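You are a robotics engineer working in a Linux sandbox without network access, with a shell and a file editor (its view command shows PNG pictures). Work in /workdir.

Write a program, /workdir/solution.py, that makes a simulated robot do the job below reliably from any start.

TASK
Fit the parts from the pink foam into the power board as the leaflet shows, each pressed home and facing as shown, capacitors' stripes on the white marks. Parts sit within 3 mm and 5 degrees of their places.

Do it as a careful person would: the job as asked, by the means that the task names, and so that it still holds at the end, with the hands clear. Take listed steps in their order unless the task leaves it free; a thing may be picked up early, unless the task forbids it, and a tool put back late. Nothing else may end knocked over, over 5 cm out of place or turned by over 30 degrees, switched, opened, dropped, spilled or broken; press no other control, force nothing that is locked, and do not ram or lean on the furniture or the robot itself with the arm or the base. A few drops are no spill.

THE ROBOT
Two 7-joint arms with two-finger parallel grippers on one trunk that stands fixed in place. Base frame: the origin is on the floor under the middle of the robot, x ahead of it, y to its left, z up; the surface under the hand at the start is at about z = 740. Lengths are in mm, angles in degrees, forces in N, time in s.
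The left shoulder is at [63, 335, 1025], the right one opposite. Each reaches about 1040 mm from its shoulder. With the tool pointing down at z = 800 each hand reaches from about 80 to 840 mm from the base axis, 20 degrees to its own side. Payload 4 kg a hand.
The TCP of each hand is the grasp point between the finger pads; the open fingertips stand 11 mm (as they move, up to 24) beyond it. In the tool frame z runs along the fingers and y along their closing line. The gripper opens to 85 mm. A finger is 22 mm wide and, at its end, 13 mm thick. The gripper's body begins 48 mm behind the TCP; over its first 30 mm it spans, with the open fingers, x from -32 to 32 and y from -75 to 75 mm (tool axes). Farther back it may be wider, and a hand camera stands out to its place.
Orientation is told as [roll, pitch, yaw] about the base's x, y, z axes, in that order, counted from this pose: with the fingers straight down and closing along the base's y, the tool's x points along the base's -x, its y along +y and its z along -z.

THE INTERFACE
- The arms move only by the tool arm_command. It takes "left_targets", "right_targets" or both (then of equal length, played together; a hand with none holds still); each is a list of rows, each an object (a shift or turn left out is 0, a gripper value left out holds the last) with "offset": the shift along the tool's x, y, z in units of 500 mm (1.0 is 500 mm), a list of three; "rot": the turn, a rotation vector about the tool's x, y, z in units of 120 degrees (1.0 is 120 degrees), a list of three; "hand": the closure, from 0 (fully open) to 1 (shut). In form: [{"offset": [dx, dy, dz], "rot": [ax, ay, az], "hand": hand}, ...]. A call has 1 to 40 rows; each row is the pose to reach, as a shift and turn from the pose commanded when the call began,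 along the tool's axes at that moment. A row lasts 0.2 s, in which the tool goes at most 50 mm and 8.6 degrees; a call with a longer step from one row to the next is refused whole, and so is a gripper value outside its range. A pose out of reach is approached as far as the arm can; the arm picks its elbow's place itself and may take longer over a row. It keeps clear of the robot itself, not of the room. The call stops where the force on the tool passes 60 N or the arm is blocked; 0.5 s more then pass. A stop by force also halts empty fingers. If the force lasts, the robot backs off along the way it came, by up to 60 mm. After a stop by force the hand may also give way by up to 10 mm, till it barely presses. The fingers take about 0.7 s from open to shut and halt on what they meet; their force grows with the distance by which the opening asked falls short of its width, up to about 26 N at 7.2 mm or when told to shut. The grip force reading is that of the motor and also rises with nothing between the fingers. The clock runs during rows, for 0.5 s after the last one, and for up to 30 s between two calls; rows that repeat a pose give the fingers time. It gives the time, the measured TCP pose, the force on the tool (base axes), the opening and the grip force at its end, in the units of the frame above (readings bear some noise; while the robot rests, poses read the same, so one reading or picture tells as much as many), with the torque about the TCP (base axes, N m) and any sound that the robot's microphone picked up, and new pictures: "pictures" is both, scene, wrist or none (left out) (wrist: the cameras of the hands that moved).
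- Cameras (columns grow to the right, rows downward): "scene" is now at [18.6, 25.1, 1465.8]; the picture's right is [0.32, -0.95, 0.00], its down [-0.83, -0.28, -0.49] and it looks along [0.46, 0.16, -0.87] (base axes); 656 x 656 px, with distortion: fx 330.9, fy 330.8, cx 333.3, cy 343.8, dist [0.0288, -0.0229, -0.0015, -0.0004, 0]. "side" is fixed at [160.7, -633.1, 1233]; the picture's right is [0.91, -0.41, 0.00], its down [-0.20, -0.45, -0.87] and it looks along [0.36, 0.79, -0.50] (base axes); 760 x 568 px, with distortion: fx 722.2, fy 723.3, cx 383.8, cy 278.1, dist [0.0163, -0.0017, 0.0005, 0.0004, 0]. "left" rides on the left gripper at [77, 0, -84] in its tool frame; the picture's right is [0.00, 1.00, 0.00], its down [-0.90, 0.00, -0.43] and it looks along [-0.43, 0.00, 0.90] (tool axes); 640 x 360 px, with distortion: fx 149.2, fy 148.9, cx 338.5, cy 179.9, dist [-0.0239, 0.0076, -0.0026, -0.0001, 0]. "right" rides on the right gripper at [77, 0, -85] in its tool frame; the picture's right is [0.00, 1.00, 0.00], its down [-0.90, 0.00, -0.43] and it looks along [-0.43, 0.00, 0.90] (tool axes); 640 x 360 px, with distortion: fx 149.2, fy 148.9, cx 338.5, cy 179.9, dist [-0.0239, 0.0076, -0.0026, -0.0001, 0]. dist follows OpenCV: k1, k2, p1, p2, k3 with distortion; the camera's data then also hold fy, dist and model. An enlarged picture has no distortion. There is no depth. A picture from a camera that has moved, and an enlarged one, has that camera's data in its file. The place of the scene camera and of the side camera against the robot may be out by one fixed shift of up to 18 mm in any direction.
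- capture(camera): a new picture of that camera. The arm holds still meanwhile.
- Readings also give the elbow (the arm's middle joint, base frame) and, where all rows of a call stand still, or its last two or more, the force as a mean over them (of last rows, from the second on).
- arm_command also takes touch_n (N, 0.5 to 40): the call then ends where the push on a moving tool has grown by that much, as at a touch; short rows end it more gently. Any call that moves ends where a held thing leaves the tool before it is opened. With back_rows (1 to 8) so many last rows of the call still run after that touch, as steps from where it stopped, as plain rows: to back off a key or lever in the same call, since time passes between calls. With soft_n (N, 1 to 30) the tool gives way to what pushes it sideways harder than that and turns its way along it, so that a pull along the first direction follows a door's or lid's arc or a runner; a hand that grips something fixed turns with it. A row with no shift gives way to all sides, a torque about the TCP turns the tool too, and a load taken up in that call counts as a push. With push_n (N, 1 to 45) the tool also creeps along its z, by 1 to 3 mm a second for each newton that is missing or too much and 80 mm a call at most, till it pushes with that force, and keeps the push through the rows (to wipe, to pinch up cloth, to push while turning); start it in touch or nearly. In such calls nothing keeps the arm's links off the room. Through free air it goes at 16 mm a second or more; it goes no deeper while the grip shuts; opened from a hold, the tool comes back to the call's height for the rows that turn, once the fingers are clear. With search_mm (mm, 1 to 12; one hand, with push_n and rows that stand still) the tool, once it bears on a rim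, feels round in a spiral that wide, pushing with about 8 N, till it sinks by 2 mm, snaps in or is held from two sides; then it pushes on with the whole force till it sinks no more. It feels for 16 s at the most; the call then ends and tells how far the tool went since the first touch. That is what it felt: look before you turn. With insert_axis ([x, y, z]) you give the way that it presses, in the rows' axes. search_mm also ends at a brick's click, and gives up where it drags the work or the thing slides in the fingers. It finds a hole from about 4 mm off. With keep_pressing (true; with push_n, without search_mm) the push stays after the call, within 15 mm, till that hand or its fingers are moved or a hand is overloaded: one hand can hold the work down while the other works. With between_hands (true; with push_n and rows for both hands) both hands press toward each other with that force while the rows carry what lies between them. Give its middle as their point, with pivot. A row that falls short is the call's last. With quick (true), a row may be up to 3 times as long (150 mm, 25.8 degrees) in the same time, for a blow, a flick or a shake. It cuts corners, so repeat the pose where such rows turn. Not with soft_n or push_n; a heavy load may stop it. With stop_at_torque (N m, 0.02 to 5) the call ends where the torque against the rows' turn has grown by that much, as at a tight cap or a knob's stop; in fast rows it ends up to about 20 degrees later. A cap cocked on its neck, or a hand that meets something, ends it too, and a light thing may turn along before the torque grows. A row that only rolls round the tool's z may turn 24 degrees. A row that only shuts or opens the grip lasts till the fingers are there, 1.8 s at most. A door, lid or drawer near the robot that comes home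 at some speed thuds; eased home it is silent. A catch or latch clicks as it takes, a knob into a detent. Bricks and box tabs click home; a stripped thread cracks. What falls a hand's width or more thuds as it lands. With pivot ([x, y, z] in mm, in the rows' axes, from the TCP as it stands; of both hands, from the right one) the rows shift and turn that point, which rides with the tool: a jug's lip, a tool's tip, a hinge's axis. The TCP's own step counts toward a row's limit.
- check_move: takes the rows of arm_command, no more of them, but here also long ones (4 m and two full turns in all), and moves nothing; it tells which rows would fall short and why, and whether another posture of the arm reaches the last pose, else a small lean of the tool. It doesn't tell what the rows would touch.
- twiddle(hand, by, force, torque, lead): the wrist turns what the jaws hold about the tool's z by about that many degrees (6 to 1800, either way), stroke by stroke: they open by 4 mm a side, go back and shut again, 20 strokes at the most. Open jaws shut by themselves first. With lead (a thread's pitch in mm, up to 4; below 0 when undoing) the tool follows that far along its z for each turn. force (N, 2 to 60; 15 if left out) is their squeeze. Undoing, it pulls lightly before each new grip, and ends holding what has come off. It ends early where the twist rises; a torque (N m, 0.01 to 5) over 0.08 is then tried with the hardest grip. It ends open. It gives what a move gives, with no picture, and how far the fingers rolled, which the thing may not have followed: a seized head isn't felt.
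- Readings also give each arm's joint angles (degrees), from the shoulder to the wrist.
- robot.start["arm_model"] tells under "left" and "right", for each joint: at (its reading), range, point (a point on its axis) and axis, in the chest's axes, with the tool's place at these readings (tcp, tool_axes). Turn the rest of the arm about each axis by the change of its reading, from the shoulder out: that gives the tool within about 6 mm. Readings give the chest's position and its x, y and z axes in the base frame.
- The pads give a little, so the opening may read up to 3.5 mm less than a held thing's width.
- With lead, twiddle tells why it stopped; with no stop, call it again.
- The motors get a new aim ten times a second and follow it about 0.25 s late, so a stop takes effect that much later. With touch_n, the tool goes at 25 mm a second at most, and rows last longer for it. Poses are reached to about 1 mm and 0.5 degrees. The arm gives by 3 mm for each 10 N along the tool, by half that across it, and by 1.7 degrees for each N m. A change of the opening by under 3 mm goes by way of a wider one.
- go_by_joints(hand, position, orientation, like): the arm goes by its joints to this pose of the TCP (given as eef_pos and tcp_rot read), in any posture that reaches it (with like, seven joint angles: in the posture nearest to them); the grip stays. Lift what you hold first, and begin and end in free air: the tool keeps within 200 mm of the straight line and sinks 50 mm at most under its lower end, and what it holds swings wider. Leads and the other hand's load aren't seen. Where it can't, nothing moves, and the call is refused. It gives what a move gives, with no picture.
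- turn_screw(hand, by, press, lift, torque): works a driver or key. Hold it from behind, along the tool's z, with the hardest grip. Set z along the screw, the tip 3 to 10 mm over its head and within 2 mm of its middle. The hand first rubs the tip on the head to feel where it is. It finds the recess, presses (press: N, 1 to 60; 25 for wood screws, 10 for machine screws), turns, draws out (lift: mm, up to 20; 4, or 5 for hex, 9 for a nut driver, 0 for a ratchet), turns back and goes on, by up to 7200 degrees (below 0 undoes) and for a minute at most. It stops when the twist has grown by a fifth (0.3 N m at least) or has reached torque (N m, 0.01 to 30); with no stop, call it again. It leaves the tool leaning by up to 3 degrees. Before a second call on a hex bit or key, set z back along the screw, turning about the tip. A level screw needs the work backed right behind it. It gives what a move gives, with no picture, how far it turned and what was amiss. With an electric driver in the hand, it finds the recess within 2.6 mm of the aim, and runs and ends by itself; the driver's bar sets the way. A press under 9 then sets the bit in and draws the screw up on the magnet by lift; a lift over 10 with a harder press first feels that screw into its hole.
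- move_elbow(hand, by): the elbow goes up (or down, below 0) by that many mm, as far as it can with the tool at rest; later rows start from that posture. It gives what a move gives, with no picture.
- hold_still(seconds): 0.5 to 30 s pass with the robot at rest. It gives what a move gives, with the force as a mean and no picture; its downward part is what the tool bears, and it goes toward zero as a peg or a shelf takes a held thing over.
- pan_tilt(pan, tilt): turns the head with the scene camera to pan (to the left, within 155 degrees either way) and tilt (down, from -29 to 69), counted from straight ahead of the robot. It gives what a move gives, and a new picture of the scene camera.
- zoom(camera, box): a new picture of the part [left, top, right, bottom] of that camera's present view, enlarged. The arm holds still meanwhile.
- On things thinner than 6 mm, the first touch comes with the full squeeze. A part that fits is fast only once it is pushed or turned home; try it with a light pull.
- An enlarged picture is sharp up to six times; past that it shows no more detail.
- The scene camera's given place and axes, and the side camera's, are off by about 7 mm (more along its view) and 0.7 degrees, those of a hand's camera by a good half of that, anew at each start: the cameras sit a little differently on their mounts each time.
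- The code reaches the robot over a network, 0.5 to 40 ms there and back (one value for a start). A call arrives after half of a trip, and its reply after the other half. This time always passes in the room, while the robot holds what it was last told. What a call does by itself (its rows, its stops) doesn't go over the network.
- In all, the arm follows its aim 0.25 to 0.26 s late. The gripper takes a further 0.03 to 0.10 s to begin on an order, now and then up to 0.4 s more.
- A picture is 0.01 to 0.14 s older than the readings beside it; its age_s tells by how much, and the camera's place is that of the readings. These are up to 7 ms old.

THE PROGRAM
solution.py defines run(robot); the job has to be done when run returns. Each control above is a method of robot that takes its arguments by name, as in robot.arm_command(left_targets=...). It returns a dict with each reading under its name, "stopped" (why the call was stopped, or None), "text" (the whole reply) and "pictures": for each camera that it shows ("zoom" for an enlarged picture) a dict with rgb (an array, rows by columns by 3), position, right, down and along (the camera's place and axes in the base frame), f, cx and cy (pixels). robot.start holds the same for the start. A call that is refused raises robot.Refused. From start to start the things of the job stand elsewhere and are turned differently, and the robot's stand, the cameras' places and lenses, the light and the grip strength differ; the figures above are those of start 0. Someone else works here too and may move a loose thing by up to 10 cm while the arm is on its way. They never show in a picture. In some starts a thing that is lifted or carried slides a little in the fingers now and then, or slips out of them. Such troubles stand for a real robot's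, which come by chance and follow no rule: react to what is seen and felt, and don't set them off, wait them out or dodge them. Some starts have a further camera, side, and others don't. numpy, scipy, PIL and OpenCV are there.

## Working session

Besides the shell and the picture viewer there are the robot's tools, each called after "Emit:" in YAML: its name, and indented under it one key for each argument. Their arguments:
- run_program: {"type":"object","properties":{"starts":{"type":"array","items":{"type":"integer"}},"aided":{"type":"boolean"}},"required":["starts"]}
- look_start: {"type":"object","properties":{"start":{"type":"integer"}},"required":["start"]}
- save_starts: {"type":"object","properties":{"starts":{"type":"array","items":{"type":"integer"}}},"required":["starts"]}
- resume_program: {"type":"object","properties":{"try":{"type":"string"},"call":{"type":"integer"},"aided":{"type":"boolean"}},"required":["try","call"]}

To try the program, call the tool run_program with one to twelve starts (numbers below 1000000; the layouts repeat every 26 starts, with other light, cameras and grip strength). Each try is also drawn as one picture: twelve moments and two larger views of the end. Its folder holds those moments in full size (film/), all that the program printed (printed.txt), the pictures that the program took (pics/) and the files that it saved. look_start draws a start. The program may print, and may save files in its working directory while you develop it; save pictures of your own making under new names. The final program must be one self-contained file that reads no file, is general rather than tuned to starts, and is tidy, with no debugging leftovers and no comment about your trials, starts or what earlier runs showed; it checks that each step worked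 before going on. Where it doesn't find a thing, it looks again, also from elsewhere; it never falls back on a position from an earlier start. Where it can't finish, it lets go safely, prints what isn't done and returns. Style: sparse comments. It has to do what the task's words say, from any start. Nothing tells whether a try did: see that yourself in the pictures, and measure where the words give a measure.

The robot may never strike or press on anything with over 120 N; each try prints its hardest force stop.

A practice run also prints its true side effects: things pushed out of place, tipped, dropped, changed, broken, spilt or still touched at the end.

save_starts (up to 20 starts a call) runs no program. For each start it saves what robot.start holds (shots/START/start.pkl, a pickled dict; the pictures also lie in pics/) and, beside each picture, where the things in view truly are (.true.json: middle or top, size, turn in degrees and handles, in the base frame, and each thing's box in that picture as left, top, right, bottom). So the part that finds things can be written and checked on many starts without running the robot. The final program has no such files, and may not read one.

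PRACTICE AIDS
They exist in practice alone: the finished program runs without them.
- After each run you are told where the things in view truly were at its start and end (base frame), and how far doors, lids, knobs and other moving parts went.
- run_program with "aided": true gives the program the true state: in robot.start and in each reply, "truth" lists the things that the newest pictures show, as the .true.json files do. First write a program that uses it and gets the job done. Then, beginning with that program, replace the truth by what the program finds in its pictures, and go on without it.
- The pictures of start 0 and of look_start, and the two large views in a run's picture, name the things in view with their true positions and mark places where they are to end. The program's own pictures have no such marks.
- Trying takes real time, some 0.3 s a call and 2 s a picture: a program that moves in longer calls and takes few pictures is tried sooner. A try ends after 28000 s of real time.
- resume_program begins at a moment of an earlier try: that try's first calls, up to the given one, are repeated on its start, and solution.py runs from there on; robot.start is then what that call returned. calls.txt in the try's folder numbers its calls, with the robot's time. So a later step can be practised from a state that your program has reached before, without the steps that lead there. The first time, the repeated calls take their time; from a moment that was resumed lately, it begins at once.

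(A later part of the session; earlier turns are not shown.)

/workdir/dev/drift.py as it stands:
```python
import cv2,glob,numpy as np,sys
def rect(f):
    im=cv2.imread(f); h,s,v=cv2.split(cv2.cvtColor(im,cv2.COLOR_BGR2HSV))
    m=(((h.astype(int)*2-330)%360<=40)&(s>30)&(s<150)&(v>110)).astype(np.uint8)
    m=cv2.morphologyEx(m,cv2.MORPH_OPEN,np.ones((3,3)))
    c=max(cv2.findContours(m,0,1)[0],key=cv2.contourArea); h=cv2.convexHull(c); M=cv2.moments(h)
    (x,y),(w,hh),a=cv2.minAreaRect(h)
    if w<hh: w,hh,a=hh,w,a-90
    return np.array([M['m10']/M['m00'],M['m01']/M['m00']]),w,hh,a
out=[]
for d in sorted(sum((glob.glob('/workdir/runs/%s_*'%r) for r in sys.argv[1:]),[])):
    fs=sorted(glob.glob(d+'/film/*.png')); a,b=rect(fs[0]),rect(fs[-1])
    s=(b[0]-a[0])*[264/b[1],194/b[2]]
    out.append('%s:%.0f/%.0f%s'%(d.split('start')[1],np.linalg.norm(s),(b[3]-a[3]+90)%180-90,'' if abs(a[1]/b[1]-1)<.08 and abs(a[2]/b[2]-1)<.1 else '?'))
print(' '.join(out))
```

```bash
cd /workdir; cmp solution.py /tmp/solution_v6.py && echo "solution.py = v6"; grep -n "stubborn\|tugged\|self.pull(" src/*.py; grep -n "def note" -A16 src/d_arm.py; grep -n "def count_near" -A5 src/*.py; grep -n "def lifts_alone" -A48 src/f_job.py; grep -n "def plan" -A45 src/f_job.py
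```

```text
solution.py = v6
src/f_job.py:15:        self.doubted, self.tugged, self.troubles = set(), [], 0
src/f_job.py:176:        plugged, stubborn, inward = self.bench.plugged(part), self.stubborn(part), (self.bench.foam.p - part.middle)[1]
src/f_job.py:179:            return 4 * plugged * (arm.sign * inward > 50) + 6 * stubborn * abs(R[:, 1] @ part.pose.R[:, 0])
src/f_job.py:273:    def stubborn(self, part):
src/f_job.py:275:        return self.bench.plugged(part) and count_near(self.tugged, part.kind, part.middle, 30) > 0
src/f_job.py:282:            if self.pull(arm, part) > SLACK:
src/f_job.py:293:        if self.stubborn(part):
src/f_job.py:295:        self.tugged.append((part.kind, part.middle))
src/f_job.py:309:            pull = self.pull(arm, part)
148:    def note(self, reply):
149-        for arm in self.arms:
150-            arm.read(reply)
151-        return reply
152-
153-    def play(self, arm, rows, opening=None, **options):
154-        """Plays row poses. Gives the reply of the last call."""
155-        if opening is not None:
156-            arm.opening = min(opening, 85)
157-        grip = {} if opening is None else {'hand': float(1 - arm.opening / 85)}
158-        while True:
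159-            steps = list(itertools.takewhile(lambda step: step.gap(Pose())[1] < 165,
160-                                             (arm.aim.inv() @ pose for pose in rows[:40])))
161-            targets = [dict(grip, offset=(step.p / 500).tolist(), rot=(rotvec(step.R) / 120).tolist())
162-                       for step in steps]
163-            reply = self.note(self.robot.arm_command(**{arm.side + '_targets': targets}, **options))
164-            goal, rows = rows[len(steps) - 1], rows[len(steps):]
src/c_world.py:31:def count_near(records, kind, spot, reach):
src/c_world.py-32-    """How many of some kinds and places are of this kind and near this spot."""
src/c_world.py-33-    return sum(other is kind and np.linalg.norm(spot - place) < reach for other, place in records)
src/c_world.py-34-
src/c_world.py-35-
src/c_world.py-36-def disc(radius):
277:    def lifts_alone(self, arm, part, stages):
278-        """Lifts a gripped part in stages and weighs it. Goes back down if the foam comes along."""
279-        start = arm.aim
280-        for _ in range(stages):
281-            self.line(arm, arm.aim.moved(6 * Z), step=3)
282-            if self.pull(arm, part) > SLACK:
283-                self.creep(arm, start)
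284-                return False
285-        return True
286-
287-    def loosen(self, arm, part):
288-        """Lifts a gripped part a little. If it clings, the other hand holds the foam while it is drawn out."""
289-        plugged, helper = self.bench.plugged(part), self.other(arm)
290-        if not plugged and self.lifts_alone(arm, part, 1):
291-            return
292-        way_back, strength = self.hold_foam(helper, part.middle)
293-        if self.stubborn(part):
294-            self.pry(arm, part)
295-        self.tugged.append((part.kind, part.middle))
296-        if self.draw_out(arm, part, part.pose.R[:, 2] if plugged else Z, strength):
297-            if way_back:
298-                self.line(helper, way_back[0])
299-                self.play(helper, way_back)
300-            if self.lifts_alone(arm, part, 3):
301-                return
302-        self.grip(arm, arm.width + 6)
303-        raise Lost(f'the {part.kind.name} sticks fast')
304-
305-    def draw_out(self, arm, part, way, strength):
306-        """Pulls steadily till a part is free. Gives up where the fingers slide on it."""
307-        start, slides, rise = arm.pose.p, 0, np.inf
308-        for _ in range(120):
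309-            pull = self.pull(arm, part)
310-            before, rise = rise, (arm.pose.p - start) @ way
311-            slides += pull > SLACK and (rise > PIN + 1 or rise > before + 1.2 and pull < strength / 2)
312-            if slides > 2 or arm.width < 3:
313-                break
314-            if pull < SLACK and rise > PIN + 2:
315-                return True
316-            self.play(arm, [arm.aim.moved(way * (3 if pull < SLACK else np.clip(0.4 * (strength - pull), -1, 2.5)))])
317-        return False
318-
319-    def pry(self, arm, part):
320-        """Tips a gripped part over a bottom edge, step by step as it follows. That draws pins that no pull can."""
321-        start, width, relief = arm.aim, arm.width, self.bench.relief(part)
322-        points = hand_points(width)
323-
324-        def tipped(lean):
325-            edge = part.pose.p + np.sign(lean) * width / 2 * start.R[:, 1]
171:    def plan(self, part, index=None):
172-        """The best grasp that an arm can make, or None. Without a slot, the part is only to be moved."""
173-        takers = {} if index is None else self.takers(index)
174-        hands = {'fit': takers, 'give': {self.other(arm): cost for arm, cost in takers.items()},
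175-                 'move': {arm: arm.strain(part.middle) / 10 for arm in self.arms}}
176-        plugged, stubborn, inward = self.bench.plugged(part), self.stubborn(part), (self.bench.foam.p - part.middle)[1]
177-
178-        def clumsy(arm, R):
179-            return 4 * plugged * (arm.sign * inward > 50) + 6 * stubborn * abs(R[:, 1] @ part.pose.R[:, 0])
180-
181-        options = [(cost + more + clumsy(arm, R) + 0.2 * self.troubles * RANDOM.random(), role, arm, R)
182-                   for R in orientations(part) for role, cost in roles(part, R)
183-                   for arm, more in hands[role].items() if arm.reaches(Pose(part.middle, R).along(-HOVER * Z))]
184-        obstacles, relief, best = self.bench.obstacles(part), self.bench.relief(part), None
185-        for cost, role, arm, R in sorted(options, key=lambda option: option[0]):
186-            if best and cost >= best.cost:
187-                break
188-            poor, *place = place_fingers(part, R, role, obstacles)
189-            if place and self.bench.headroom(place[0](hand_points(place[2], np.s_[9:])), relief) > 8:
190-                cost += poor + 2.5 * sum(gap < 8 and twist < 20 for gap, twist in map(place[0].gap, part.failed))
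191-                grasp = Grasp(arm, role, part, *place, cost)
192-                if (not best or cost < best.cost) and self.feasible(grasp, index):
193-                    best = grasp
194-        return best
195-
196-    def feasible(self, grasp, index):
197-        arm = grasp.arm
198-        rows, q = self.path(arm, grasp.hover, points=hand_points(max(grasp.opening, arm.width)))
199-        if rows and arm.route([grasp.pose, grasp.pose.moved((HOVER - 10) * Z)], grasp.hover, q)[0]:
200-            return grasp.role != 'fit' or bool(self.seat_poses(arm, index, grasp.hold, grasp.opening, grasp.hover, q))
201-        return False
202-
203-    def seat_poses(self, arm, index, hold, opening, start=None, q=None):
204-        """The poses of a hand that seat its part, the best first. An upright hand has room over any slot."""
205-        bench, found = self.bench, []
206-        for spin in (0,) if SLOTS[index][0].faces else (0, 180):
207-            goal = bench.slot(index) @ Pose(R=turn(Z, spin)) @ hold.inv()
208-            points = goal(hand_points(opening, step=4))
209-            if bench.headroom(points, bench.relief(unknown=angle(goal.R[:, 2], -Z) > 12)) > 0:
210-                rows, end = self.path(arm, goal.moved(HOVER * Z), start, q)
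211-                if rows and arm.route([goal], rows[-1], end)[0]:
212-                    cramped = bench.headroom(points, bench.relief()) < 0
213-                    found.append((len(rows) + max(abs(end[6]) - 150, 0) * 3 + 30 * cramped, goal))
214-        return [goal for _, goal in sorted(found, key=lambda item: item[0])]
215-
216-    def first_reached(self, arm, options, allowed=lambda goal: True):
```

Emit:
run_program:
  starts: [447,448,449,450,451,452,453,464,466,468]

```text
start 447: the program ran to its end; ended at 1597 s after 1160 calls; force stops 0; side effects: none; picture: runs/054_start447/film.png
truly, at the start (base frame, mm): bare power board middle [455.0, 186.0, 755.0], turned -84.0 degrees; mains connector middle [611.0, -235.0, 745.0], turned 23.0 degrees; output connector middle [315.0, 17.0, 745.0], turned -22.0 degrees; mains capacitor middle [585.0, -164.0, 745.0], turned -143.0 degrees; mains capacitor middle [591.0, -67.0, 745.0], turned 15.0 degrees; film capacitor middle [513.0, -380.0, 744.0], turned -72.0 degrees; relay middle [310.0, -371.0, 747.0], turned 141.0 degrees; rectifier middle [443.0, -145.0, 760.0], turned -90.0 degrees; electrolytic capacitor middle [280.0, -244.0, 747.0], turned 136.0 degrees; electrolytic capacitor middle [536.0, -167.0, 746.0], turned -156.0 degrees; electrolytic capacitor middle [402.0, 21.0, 748.0], turned -77.0 degrees; electrolytic capacitor middle [274.0, 64.0, 748.0], turned 54.0 degrees; electrolytic capacitor middle [546.0, -10.0, 748.0], turned 141.0 degrees; line choke middle [283.0, -175.0, 749.0], turned 26.0 degrees; line choke middle [456.0, -9.0, 749.0], turned 163.0 degrees; standby transformer middle [386.0, -308.0, 760.0], turned 72.0 degrees
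truly, at the end (base frame, mm): bare power board middle [455.0, 186.0, 755.0], turned -84.0 degrees; mains connector middle [383.0, 282.0, 774.0], turned 96.0 degrees; output connector middle [485.0, 84.0, 773.0], turned -84.0 degrees; mains capacitor middle [387.0, 244.0, 776.0], turned 96.0 degrees; mains capacitor middle [465.0, 285.0, 776.0], turned 96.0 degrees; film capacitor middle [430.0, 234.0, 775.0], turned -84.0 degrees; relay middle [392.0, 198.0, 777.0], turned 96.0 degrees; rectifier middle [512.0, 242.0, 777.0], turned 96.0 degrees; electrolytic capacitor middle [403.0, 79.0, 778.0], turned -84.0 degrees; electrolytic capacitor middle [400.0, 112.0, 778.0], turned -84.0 degrees; electrolytic capacitor middle [442.0, 118.0, 780.0], turned -84.0 degrees; electrolytic capacitor middle [481.0, 122.0, 780.0], turned -84.0 degrees; electrolytic capacitor middle [445.0, 82.0, 780.0], turned -84.0 degrees; line choke middle [426.0, 282.0, 779.0], turned -84.0 degrees; line choke middle [507.0, 290.0, 779.0], turned -84.0 degrees; standby transformer middle [396.0, 153.0, 777.0], turned -84.0 degrees
all parts are fitted

start 448: the program ran to its end; ended at 1677 s after 1265 calls; force stops 0; side effects: none; picture: runs/054_start448/film.png
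truly, at the start (base frame, mm): bare power board middle [374.0, 259.0, 755.0], turned -88.0 degrees; mains connector middle [242.0, -33.0, 745.0], turned -127.0 degrees; output connector middle [516.0, -238.0, 745.0], turned 9.0 degrees; mains capacitor middle [474.0, 86.0, 745.0], turned 8.0 degrees; mains capacitor middle [234.0, -215.0, 745.0], turned 115.0 degrees; film capacitor middle [538.0, -166.0, 744.0], turned 178.0 degrees; relay middle [394.0, -281.0, 747.0], turned 87.0 degrees; rectifier middle [393.0, -45.0, 760.0], turned -90.0 degrees; electrolytic capacitor middle [536.0, 108.0, 746.0], turned -172.0 degrees; electrolytic capacitor middle [510.0, -195.0, 747.0], turned -94.0 degrees; electrolytic capacitor middle [239.0, -141.0, 748.0], turned 88.0 degrees; electrolytic capacitor middle [243.0, 30.0, 748.0], turned -94.0 degrees; electrolytic capacitor middle [318.0, -244.0, 748.0], turned -88.0 degrees; line choke middle [357.0, -233.0, 749.0], turned 105.0 degrees; line choke middle [255.0, 64.0, 749.0], turned -171.0 degrees; standby transformer middle [514.0, -110.0, 751.0], turned 89.0 degrees
truly, at the end (base frame, mm): bare power board middle [374.0, 259.0, 755.0], turned -88.0 degrees; mains connector middle [308.0, 359.0, 773.0], turned -88.0 degrees; output connector middle [397.0, 155.0, 773.0], turned -88.0 degrees; mains capacitor middle [390.0, 357.0, 776.0], turned 92.0 degrees; mains capacitor middle [309.0, 321.0, 776.0], turned 92.0 degrees; film capacitor middle [352.0, 308.0, 775.0], turned 92.0 degrees; relay middle [311.0, 275.0, 777.0], turned -88.0 degrees; rectifier middle [434.0, 311.0, 777.0], turned 92.0 degrees; electrolytic capacitor middle [315.0, 154.0, 778.0], turned -88.0 degrees; electrolytic capacitor middle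 [314.0, 188.0, 778.0], turned -88.0 degrees; electrolytic capacitor middle [356.0, 192.0, 780.0], turned -88.0 degrees; electrolytic capacitor middle [357.0, 156.0, 780.0], turned -88.0 degrees; electrolytic capacitor middle [396.0, 193.0, 780.0], turned -88.0 degrees; line choke middle [432.0, 359.0, 779.0], turned 92.0 degrees; line choke middle [350.0, 356.0, 779.0], turned -88.0 degrees; standby transformer middle [313.0, 229.0, 777.0], turned -88.0 degrees
trying again: the line choke is not where it was seen
trying again: a part slipped out of the fingers
all parts are fitted

start 449: the program ran to its end; ended at 1696 s after 1228 calls; force stops 0; side effects: none; picture: runs/054_start449/film.png
truly, at the start (base frame, mm): bare power board middle [409.0, 297.0, 755.0], turned -174.0 degrees; mains connector middle [238.0, -148.0, 745.0], turned -136.0 degrees; output connector middle [237.0, 57.0, 745.0], turned -73.0 degrees; mains capacitor middle [353.0, -45.0, 759.0], turned -90.0 degrees; mains capacitor middle [312.0, -264.0, 745.0], turned 163.0 degrees; film capacitor middle [482.0, 86.0, 744.0], turned 3.0 degrees; relay middle [353.0, -225.0, 747.0], turned -19.0 degrees; rectifier middle [393.0, -45.0, 760.0], turned -90.0 degrees; electrolytic capacitor middle [545.0, 145.0, 747.0], turned -30.0 degrees; electrolytic capacitor middle [247.0, 108.0, 746.0], turned 84.0 degrees; electrolytic capacitor middle [283.0, 137.0, 748.0], turned 134.0 degrees; electrolytic capacitor middle [287.0, -237.0, 748.0], turned 160.0 degrees; electrolytic capacitor middle [220.0, -84.0, 748.0], turned 109.0 degrees; line choke middle [524.0, 80.0, 749.0], turned -1.0 degrees; line choke middle [550.0, -52.0, 749.0], turned 10.0 degrees;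 standby transformer middle [425.0, -218.0, 751.0], turned 13.0 degrees
truly, at the end (base frame, mm): bare power board middle [409.0, 297.0, 755.0], turned -174.0 degrees; mains connector middle [506.0, 370.0, 774.0], turned 6.0 degrees; output connector middle [308.0, 267.0, 773.0], turned -174.0 degrees; mains capacitor middle [467.0, 366.0, 776.0], turned 6.0 degrees; mains capacitor middle [509.0, 288.0, 776.0], turned -174.0 degrees; film capacitor middle [457.0, 323.0, 775.0], turned -174.0 degrees; relay middle [421.0, 361.0, 777.0], turned 6.0 degrees; rectifier middle [466.0, 241.0, 777.0], turned -174.0 degrees; electrolytic capacitor middle [301.0, 348.0, 778.0], turned -174.0 degrees; electrolytic capacitor middle [335.0, 352.0, 778.0], turned -174.0 degrees; electrolytic capacitor middle [342.0, 310.0, 780.0], turned -174.0 degrees; electrolytic capacitor middle [306.0, 307.0, 780.0], turned -174.0 degrees; electrolytic capacitor middle [346.0, 271.0, 780.0], turned -174.0 degrees; line choke middle [513.0, 246.0, 779.0], turned 6.0 degrees; line choke middle [505.0, 328.0, 779.0], turned 6.0 degrees; standby transformer middle [375.0, 356.0, 777.0], turned -174.0 degrees
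all parts are fitted

start 450: the program ran to its end; ended at 1787 s after 1316 calls; force stops 0; side effects: none; picture: runs/054_start450/film.png
truly, at the start (base frame, mm): bare power board middle [399.0, 240.0, 755.0], turned -16.0 degrees; mains connector middle [423.0, -298.0, 745.0], turned 159.0 degrees; output connector middle [222.0, -128.0, 745.0], turned 5.0 degrees; mains capacitor middle [302.0, 46.0, 745.0], turned -95.0 degrees; mains capacitor middle [487.0, -173.0, 745.0], turned 57.0 degrees; film capacitor middle [293.0, -298.0, 744.0], turned 128.0 degrees; relay middle [538.0, -112.0, 747.0], turned 1.0 degrees; rectifier middle [393.0, -95.0, 760.0], turned -90.0 degrees; electrolytic capacitor middle [511.0, -41.0, 746.0], turned 91.0 degrees; electrolytic capacitor middle [348.0, -261.0, 754.0], turned -40.0 degrees; electrolytic capacitor middle [505.0, -25.0, 748.0], turned 114.0 degrees; electrolytic capacitor middle [234.0, -13.0, 748.0], turned 8.0 degrees; electrolytic capacitor middle [499.0, -108.0, 748.0], turned 15.0 degrees; line choke middle [534.0, -62.0, 749.0], turned -43.0 degrees; line choke middle [348.0, -347.0, 749.0], turned -94.0 degrees; standby transformer middle [480.0, 31.0, 751.0], turned 172.0 degrees
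truly, at the end (base frame, mm): bare power board middle [399.0, 240.0, 755.0], turned -16.0 degrees; mains connector middle [284.0, 208.0, 773.0], turned -16.0 degrees; output connector middle [505.0, 231.0, 773.0], turned 164.0 degrees; mains capacitor middle [321.0, 198.0, 776.0], turned -16.0 degrees; mains capacitor middle [310.0, 286.0, 776.0], turned -16.0 degrees; film capacitor middle [346.0, 235.0, 775.0], turned -16.0 degrees; relay middle [366.0, 185.0, 777.0], turned -16.0 degrees; rectifier middle [369.0, 313.0, 777.0], turned -16.0 degrees; electrolytic capacitor middle [481.0, 153.0, 778.0], turned -16.0 degrees; electrolytic capacitor middle [448.0, 162.0, 778.0], turned -16.0 degrees; electrolytic capacitor middle [458.0, 203.0, 780.0], turned -16.0 degrees; electrolytic capacitor middle [493.0, 193.0, 780.0], turned -16.0 degrees; electrolytic capacitor middle [469.0, 242.0, 780.0], turned -16.0 degrees; line choke middle [322.0, 327.0, 779.0], turned 164.0 degrees; line choke middle [300.0, 248.0, 779.0], turned -16.0 degrees; standby transformer middle [410.0, 173.0, 777.0], turned -16.0 degrees
trying again: the fingers did not close on the output connector as planned
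trying again: the output connector is not where it was seen
all parts are fitted

start 451: the program ran to its end; ended at 1914 s after 1371 calls; force stops 0; side effects: none; picture: runs/054_start451/film.png
truly, at the start (base frame, mm): bare power board middle [662.0, 229.0, 755.0], turned -72.0 degrees; mains connector middle [478.0, -227.0, 745.0], turned -31.0 degrees; output connector middle [549.0, 28.0, 745.0], turned 81.0 degrees; mains capacitor middle [775.0, -73.0, 745.0], turned -112.0 degrees; mains capacitor middle [486.0, -11.0, 745.0], turned -150.0 degrees; film capacitor middle [509.0, -198.0, 744.0], turned 89.0 degrees; relay middle [541.0, -409.0, 747.0], turned -80.0 degrees; rectifier middle [643.0, -146.0, 760.0], turned -90.0 degrees; electrolytic capacitor middle [489.0, -93.0, 746.0], turned -14.0 degrees; electrolytic capacitor middle [472.0, -82.0, 746.0], turned 160.0 degrees; electrolytic capacitor middle [474.0, -204.0, 748.0], turned 56.0 degrees; electrolytic capacitor middle [590.0, -19.0, 748.0], turned 5.0 degrees; electrolytic capacitor middle [745.0, -269.0, 748.0], turned -136.0 degrees; line choke middle [727.0, -204.0, 763.0], turned -162.0 degrees; line choke middle [742.0, 34.0, 749.0], turned -78.0 degrees; standby transformer middle [525.0, 34.0, 751.0], turned -68.0 degrees
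truly, at the end (base frame, mm): bare power board middle [662.0, 229.0, 755.0], turned -72.0 degrees; mains connector middle [571.0, 308.0, 773.0], turned 108.0 degrees; output connector middle [713.0, 136.0, 773.0], turned 108.0 degrees; mains capacitor middle [651.0, 328.0, 776.0], turned 108.0 degrees; mains capacitor middle [583.0, 271.0, 776.0], turned -72.0 degrees; film capacitor middle [627.0, 270.0, 776.0], turned 108.0 degrees; relay middle [597.0, 227.0, 777.0], turned 108.0 degrees; rectifier middle [705.0, 295.0, 777.0], turned -72.0 degrees; electrolytic capacitor middle [624.0, 145.0, 778.0], turned -72.0 degrees; electrolytic capacitor middle [634.0, 112.0, 778.0], turned -72.0 degrees; electrolytic capacitor middle [701.0, 172.0, 780.0], turned -72.0 degrees; electrolytic capacitor middle [663.0, 160.0, 780.0], turned -72.0 degrees; electrolytic capacitor middle [674.0, 125.0, 780.0], turned -72.0 degrees; line choke middle [691.0, 341.0, 779.0], turned -72.0 degrees; line choke middle [613.0, 316.0, 779.0], turned 108.0 degrees; standby transformer middle [611.0, 183.0, 777.0], turned -72.0 degrees
all parts are fitted

start 452: the program ran to its end; ended at 1858 s after 1314 calls; force stops 0; side effects: none; picture: runs/054_start452/film.png
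truly, at the start (base frame, mm): bare power board middle [348.0, 244.0, 755.0], turned 0.0 degrees; mains connector middle [361.0, -285.0, 745.0], turned 163.0 degrees; output connector middle [512.0, -344.0, 745.0], turned -169.0 degrees; mains capacitor middle [525.0, 25.0, 745.0], turned 55.0 degrees; mains capacitor middle [269.0, -36.0, 759.0], turned 152.0 degrees; film capacitor middle [242.0, -115.0, 744.0], turned 20.0 degrees; relay middle [353.0, -82.0, 760.0], turned 78.0 degrees; rectifier middle [393.0, -95.0, 760.0], turned -90.0 degrees; electrolytic capacitor middle [249.0, -166.0, 746.0], turned 142.0 degrees; electrolytic capacitor middle [516.0, 92.0, 747.0], turned 39.0 degrees; electrolytic capacitor middle [353.0, -129.0, 764.0], turned 115.0 degrees; electrolytic capacitor middle [346.0, 58.0, 748.0], turned 107.0 degrees; electrolytic capacitor middle [301.0, -291.0, 748.0], turned -30.0 degrees; line choke middle [501.0, -151.0, 749.0], turned 96.0 degrees; line choke middle [535.0, -183.0, 749.0], turned -73.0 degrees; standby transformer middle [226.0, 87.0, 751.0], turned 29.0 degrees
truly, at the end (base frame, mm): bare power board middle [348.0, 244.0, 755.0], turned 0.0 degrees; mains connector middle [246.0, 181.0, 773.0], turned -180.0 degrees; output connector middle [452.0, 265.0, 774.0], turned -180.0 degrees; mains capacitor middle [249.0, 263.0, 776.0], turned 0.0 degrees; mains capacitor middle [285.0, 181.0, 776.0], turned 0.0 degrees; film capacitor middle [298.0, 223.0, 775.0], turned 0.0 degrees; relay middle [331.0, 182.0, 777.0], turned 0.0 degrees; rectifier middle [297.0, 305.0, 777.0], turned 0.0 degrees; electrolytic capacitor middle [451.0, 183.0, 778.0], turned 0.0 degrees; electrolytic capacitor middle [416.0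, 182.0, 778.0], turned 0.0 degrees; electrolytic capacitor middle [414.0, 224.0, 780.0], turned 0.0 degrees; electrolytic capacitor middle [413.0, 264.0, 780.0], turned 0.0 degrees; electrolytic capacitor middle [450.0, 225.0, 780.0], turned 0.0 degrees; line choke middle [249.0, 305.0, 779.0], turned -180.0 degrees; line choke middle [250.0, 223.0, 779.0], turned -180.0 degrees; standby transformer middle [377.0, 182.0, 777.0], turned 0.0 degrees
all parts are fitted

start 453: the program ran to its end; ended at 2411 s after 1606 calls; force stops 0; side effects: none; picture: runs/054_start453/film.png
truly, at the start (base frame, mm): bare power board middle [353.0, 250.0, 755.0], turned -107.0 degrees; mains connector middle [353.0, -244.0, 757.0], turned -114.0 degrees; output connector middle [545.0, -105.0, 745.0], turned -126.0 degrees; mains capacitor middle [542.0, -31.0, 745.0], turned 62.0 degrees; mains capacitor middle [244.0, -154.0, 745.0], turned -83.0 degrees; film capacitor middle [288.0, -309.0, 744.0], turned -19.0 degrees; relay middle [358.0, 60.0, 747.0], turned 107.0 degrees; rectifier middle [393.0, -95.0, 760.0], turned -90.0 degrees; electrolytic capacitor middle [265.0, 43.0, 746.0], turned -148.0 degrees; electrolytic capacitor middle [508.0, -241.0, 746.0], turned -94.0 degrees; electrolytic capacitor middle [490.0, 34.0, 748.0], turned 154.0 degrees; electrolytic capacitor middle [229.0, -240.0, 748.0], turned 2.0 degrees; electrolytic capacitor middle [489.0, -16.0, 748.0], turned 92.0 degrees; line choke middle [235.0, -84.0, 749.0], turned -81.0 degrees; line choke middle [346.0, 17.0, 764.0], turned 152.0 degrees; standby transformer middle [234.0, -40.0, 751.0], turned 157.0 degrees
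truly, at the end (base frame, mm): bare power board middle [353.0, 250.0, 755.0], turned -107.0 degrees; mains connector middle [323.0, 366.0, 774.0], turned 73.0 degrees; output connector middle [342.0, 144.0, 774.0], turned -107.0 degrees; mains capacitor middle [400.0, 338.0, 776.0], turned -107.0 degrees; mains capacitor middle [312.0, 330.0, 776.0], turned -107.0 degrees; film capacitor middle [348.0, 304.0, 775.0], turned 73.0 degrees; relay middle [299.0, 285.0, 777.0], turned -107.0 degrees; rectifier middle [427.0, 280.0, 777.0], turned -107.0 degrees; electrolytic capacitor middle [264.0, 170.0, 778.0], turned -107.0 degrees; electrolytic capacitor middle [274.0, 203.0, 778.0], turned -107.0 degrees; electrolytic capacitor middle [314.0, 193.0, 780.0], turned -107.0 degrees; electrolytic capacitor middle [304.0, 159.0, 780.0], turned -107.0 degrees; electrolytic capacitor middle [353.0, 181.0, 780.0], turned -107.0 degrees; line choke middle [362.0, 349.0, 779.0], turned 73.0 degrees; line choke middle [441.0, 326.0, 779.0], turned 73.0 degrees; standby transformer middle [285.0, 241.0, 777.0], turned -107.0 degrees
trying again: the mains connector sticks fast
trying again: the right arm was held up: None
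trying again: a finger met something beside the green capacitor
all parts are fitted

start 464: the program ran to its end; ended at 2031 s after 1472 calls; force stops 0; side effects: none; picture: runs/054_start464/film.png
truly, at the start (base frame, mm): bare power board middle [487.0, 248.0, 755.0], turned 66.0 degrees; mains connector middle [349.0, -238.0, 745.0], turned 62.0 degrees; output connector middle [649.0, 41.0, 745.0], turned -107.0 degrees; mains capacitor middle [325.0, -7.0, 745.0], turned 32.0 degrees; mains capacitor middle [324.0, -97.0, 752.0], turned -7.0 degrees; film capacitor middle [624.0, -242.0, 744.0], turned 160.0 degrees; relay middle [346.0, -178.0, 747.0], turned -76.0 degrees; rectifier middle [494.0, -95.0, 760.0], turned -90.0 degrees; electrolytic capacitor middle [471.0, 29.0, 746.0], turned -1.0 degrees; electrolytic capacitor middle [323.0, -132.0, 747.0], turned 13.0 degrees; electrolytic capacitor middle [350.0, -299.0, 748.0], turned -162.0 degrees; electrolytic capacitor middle [452.0, 53.0, 748.0], turned -73.0 degrees; electrolytic capacitor middle [477.0, -278.0, 748.0], turned 75.0 degrees; line choke middle [330.0, -71.0, 749.0], turned 173.0 degrees; line choke middle [334.0, -317.0, 749.0], turned 21.0 degrees; standby transformer middle [656.0, -14.0, 751.0], turned -110.0 degrees
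truly, at the end (base frame, mm): bare power board middle [487.0, 248.0, 755.0], turned 66.0 degrees; mains connector middle [502.0, 129.0, 774.0], turned 66.0 degrees; output connector middle [512.0, 352.0, 773.0], turned 66.0 degrees; mains capacitor middle [518.0, 164.0, 776.0], turned -114.0 degrees; mains capacitor middle [429.0, 166.0, 776.0], turned -114.0 degrees; film capacitor middle [485.0, 195.0, 775.0], turned -114.0 degrees; relay middle [537.0, 207.0, 777.0], turned 66.0 degrees; rectifier middle [410.0, 228.0, 777.0], turned 66.0 degrees; electrolytic capacitor middle [585.0, 316.0, 778.0], turned 66.0 degrees; electrolytic capacitor middle [572.0, 285.0, 778.0], turned 66.0 degrees; electrolytic capacitor middle [496.0, 317.0, 780.0], turned 66.0 degrees; electrolytic capacitor middle [533.0, 300.0, 780.0], turned 66.0 degrees; electrolytic capacitor middle [547.0, 333.0, 780.0], turned 66.0 degrees; line choke middle [466.0, 151.0, 779.0], turned 66.0 degrees; line choke middle [391.0, 184.0, 779.0], turned -114.0 degrees; standby transformer middle [555.0, 249.0, 777.0], turned 66.0 degrees
trying again: the green capacitor sits badly in the hand
trying again: the bulk capacitor sticks fast
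trying again: the right arm found no way
all parts are fitted

start 466: the program ran to its end; ended at 1873 s after 1370 calls; force stops 0; side effects: none; picture: runs/054_start466/film.png
truly, at the start (base frame, mm): bare power board middle [407.0, 124.0, 755.0], turned -88.0 degrees; mains connector middle [574.0, -208.0, 745.0], turned 90.0 degrees; output connector middle [273.0, -155.0, 745.0], turned 136.0 degrees; mains capacitor middle [263.0, -319.0, 745.0], turned -75.0 degrees; mains capacitor middle [339.0, -409.0, 745.0], turned 110.0 degrees; film capacitor middle [313.0, -353.0, 749.0], turned -102.0 degrees; relay middle [559.0, -374.0, 747.0], turned 14.0 degrees; rectifier middle [443.0, -195.0, 760.0], turned -90.0 degrees; electrolytic capacitor middle [568.0, -64.0, 747.0], turned 33.0 degrees; electrolytic capacitor middle [558.0, -311.0, 747.0], turned 58.0 degrees; electrolytic capacitor middle [598.0, 90.0, 748.0], turned -42.0 degrees; electrolytic capacitor middle [550.0, 13.0, 748.0], turned 138.0 degrees; electrolytic capacitor middle [352.0, -64.0, 748.0], turned -38.0 degrees; line choke middle [355.0, -259.0, 762.0], turned 83.0 degrees; line choke middle [453.0, -65.0, 749.0], turned 171.0 degrees; standby transformer middle [598.0, -254.0, 751.0], turned -5.0 degrees
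truly, at the end (base frame, mm): bare power board middle [407.0, 124.0, 755.0], turned -88.0 degrees; mains connector middle [341.0, 224.0, 773.0], turned 92.0 degrees; output connector middle [431.0, 20.0, 773.0], turned 92.0 degrees; mains capacitor middle [423.0, 222.0, 776.0], turned 92.0 degrees; mains capacitor middle [343.0, 185.0, 776.0], turned -88.0 degrees; film capacitor middle [385.0, 172.0, 775.0], turned -88.0 degrees; relay middle [345.0, 139.0, 777.0], turned 92.0 degrees; rectifier middle [467.0, 176.0, 777.0], turned -88.0 degrees; electrolytic capacitor middle [349.0, 19.0, 778.0], turned -88.0 degrees; electrolytic capacitor middle [348.0, 53.0, 778.0], turned -88.0 degrees; electrolytic capacitor middle [390.0, 56.0, 780.0], turned -88.0 degrees; electrolytic capacitor middle [430.0, 58.0, 780.0], turned -88.0 degrees; electrolytic capacitor middle [391.0, 20.0, 780.0], turned -88.0 degrees; line choke middle [465.0, 224.0, 779.0], turned -88.0 degrees; line choke middle [384.0, 220.0, 779.0], turned 92.0 degrees; standby transformer middle [347.0, 93.0, 777.0], turned -88.0 degrees
trying again: a finger met something beside the mains capacitor
trying again: the line choke sticks fast
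trying again: the fingers did not close on the heat sink as planned
all parts are fitted

start 468: the program ran to its end; ended at 1705 s after 1260 calls; force stops 0; side effects: none; picture: runs/054_start468/film.png
truly, at the start (base frame, mm): bare power board middle [434.0, 380.0, 755.0], turned -143.0 degrees; mains connector middle [585.0, 53.0, 745.0], turned -49.0 degrees; output connector middle [291.0, 68.0, 745.0], turned -157.0 degrees; mains capacitor middle [356.0, -156.0, 759.0], turned -28.0 degrees; mains capacitor middle [554.0, 177.0, 745.0], turned -67.0 degrees; film capacitor middle [310.0, -204.0, 744.0], turned 28.0 degrees; relay middle [593.0, -47.0, 747.0], turned -101.0 degrees; rectifier middle [443.0, 5.0, 760.0], turned -90.0 degrees; electrolytic capacitor middle [520.0, 30.0, 761.0], turned -90.0 degrees; electrolytic capacitor middle [449.0, 145.0, 747.0], turned 79.0 degrees; electrolytic capacitor middle [266.0, 24.0, 748.0], turned 142.0 degrees; electrolytic capacitor middle [307.0, 140.0, 748.0], turned 120.0 degrees; electrolytic capacitor middle [485.0, 166.0, 748.0], turned 96.0 degrees; line choke middle [301.0, -5.0, 749.0], turned -80.0 degrees; line choke middle [366.0, -200.0, 749.0], turned 35.0 degrees; standby transformer middle [551.0, -53.0, 751.0], turned 56.0 degrees
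truly, at the end (base frame, mm): bare power board middle [434.0, 380.0, 755.0], turned -143.0 degrees; mains connector middle [480.0, 491.0, 773.0], turned 37.0 degrees; output connector middle [363.0, 302.0, 773.0], turned -143.0 degrees; mains capacitor middle [449.0, 468.0, 776.0], turned -143.0 degrees; mains capacitor middle [525.0, 423.0, 776.0], turned -143.0 degrees; film capacitor middle [462.0, 426.0, 775.0], turned 37.0 degrees; relay middle [412.0, 441.0, 777.0], turned 37.0 degrees; rectifier middle [512.0, 361.0, 777.0], turned 37.0 degrees; electrolytic capacitor middle [316.0, 369.0, 778.0], turned -143.0 degrees; electrolytic capacitor middle [343.0, 389.0, 778.0], turned -143.0 degrees; electrolytic capacitor middle [370.0, 357.0, 780.0], turned -143.0 degrees; electrolytic capacitor middle [340.0, 335.0, 780.0], turned -143.0 degrees; electrolytic capacitor middle [394.0, 325.0, 780.0], turned -143.0 degrees; line choke middle [550.0, 389.0, 779.0], turned -143.0 degrees; line choke middle [501.0, 455.0, 779.0], turned -143.0 degrees; standby transformer middle [375.0, 414.0, 777.0], turned -143.0 degrees
trying again: the blue capacitor sticks fast
all parts are fitted
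```

```bash
cd /workdir; pkill -f '^bash /tmp/timer.sh'; cat /tmp/timer.log; cmp solution.py /tmp/solution_v7.py && echo v7; timeout 20 python3 dev/drift.py 054; timeout 40 dev/py ends2.py '054_*' 2>&1 | tail -2
```

```text
bash: line 243: setsid: command not found
v7
447:2/0 448:1/0 449:1/0 450:0/0 451:0/0 452:5/-0 453:3/1 464:9/4 466:2/2 468:14/6
```

View /workdir/pics/t.png

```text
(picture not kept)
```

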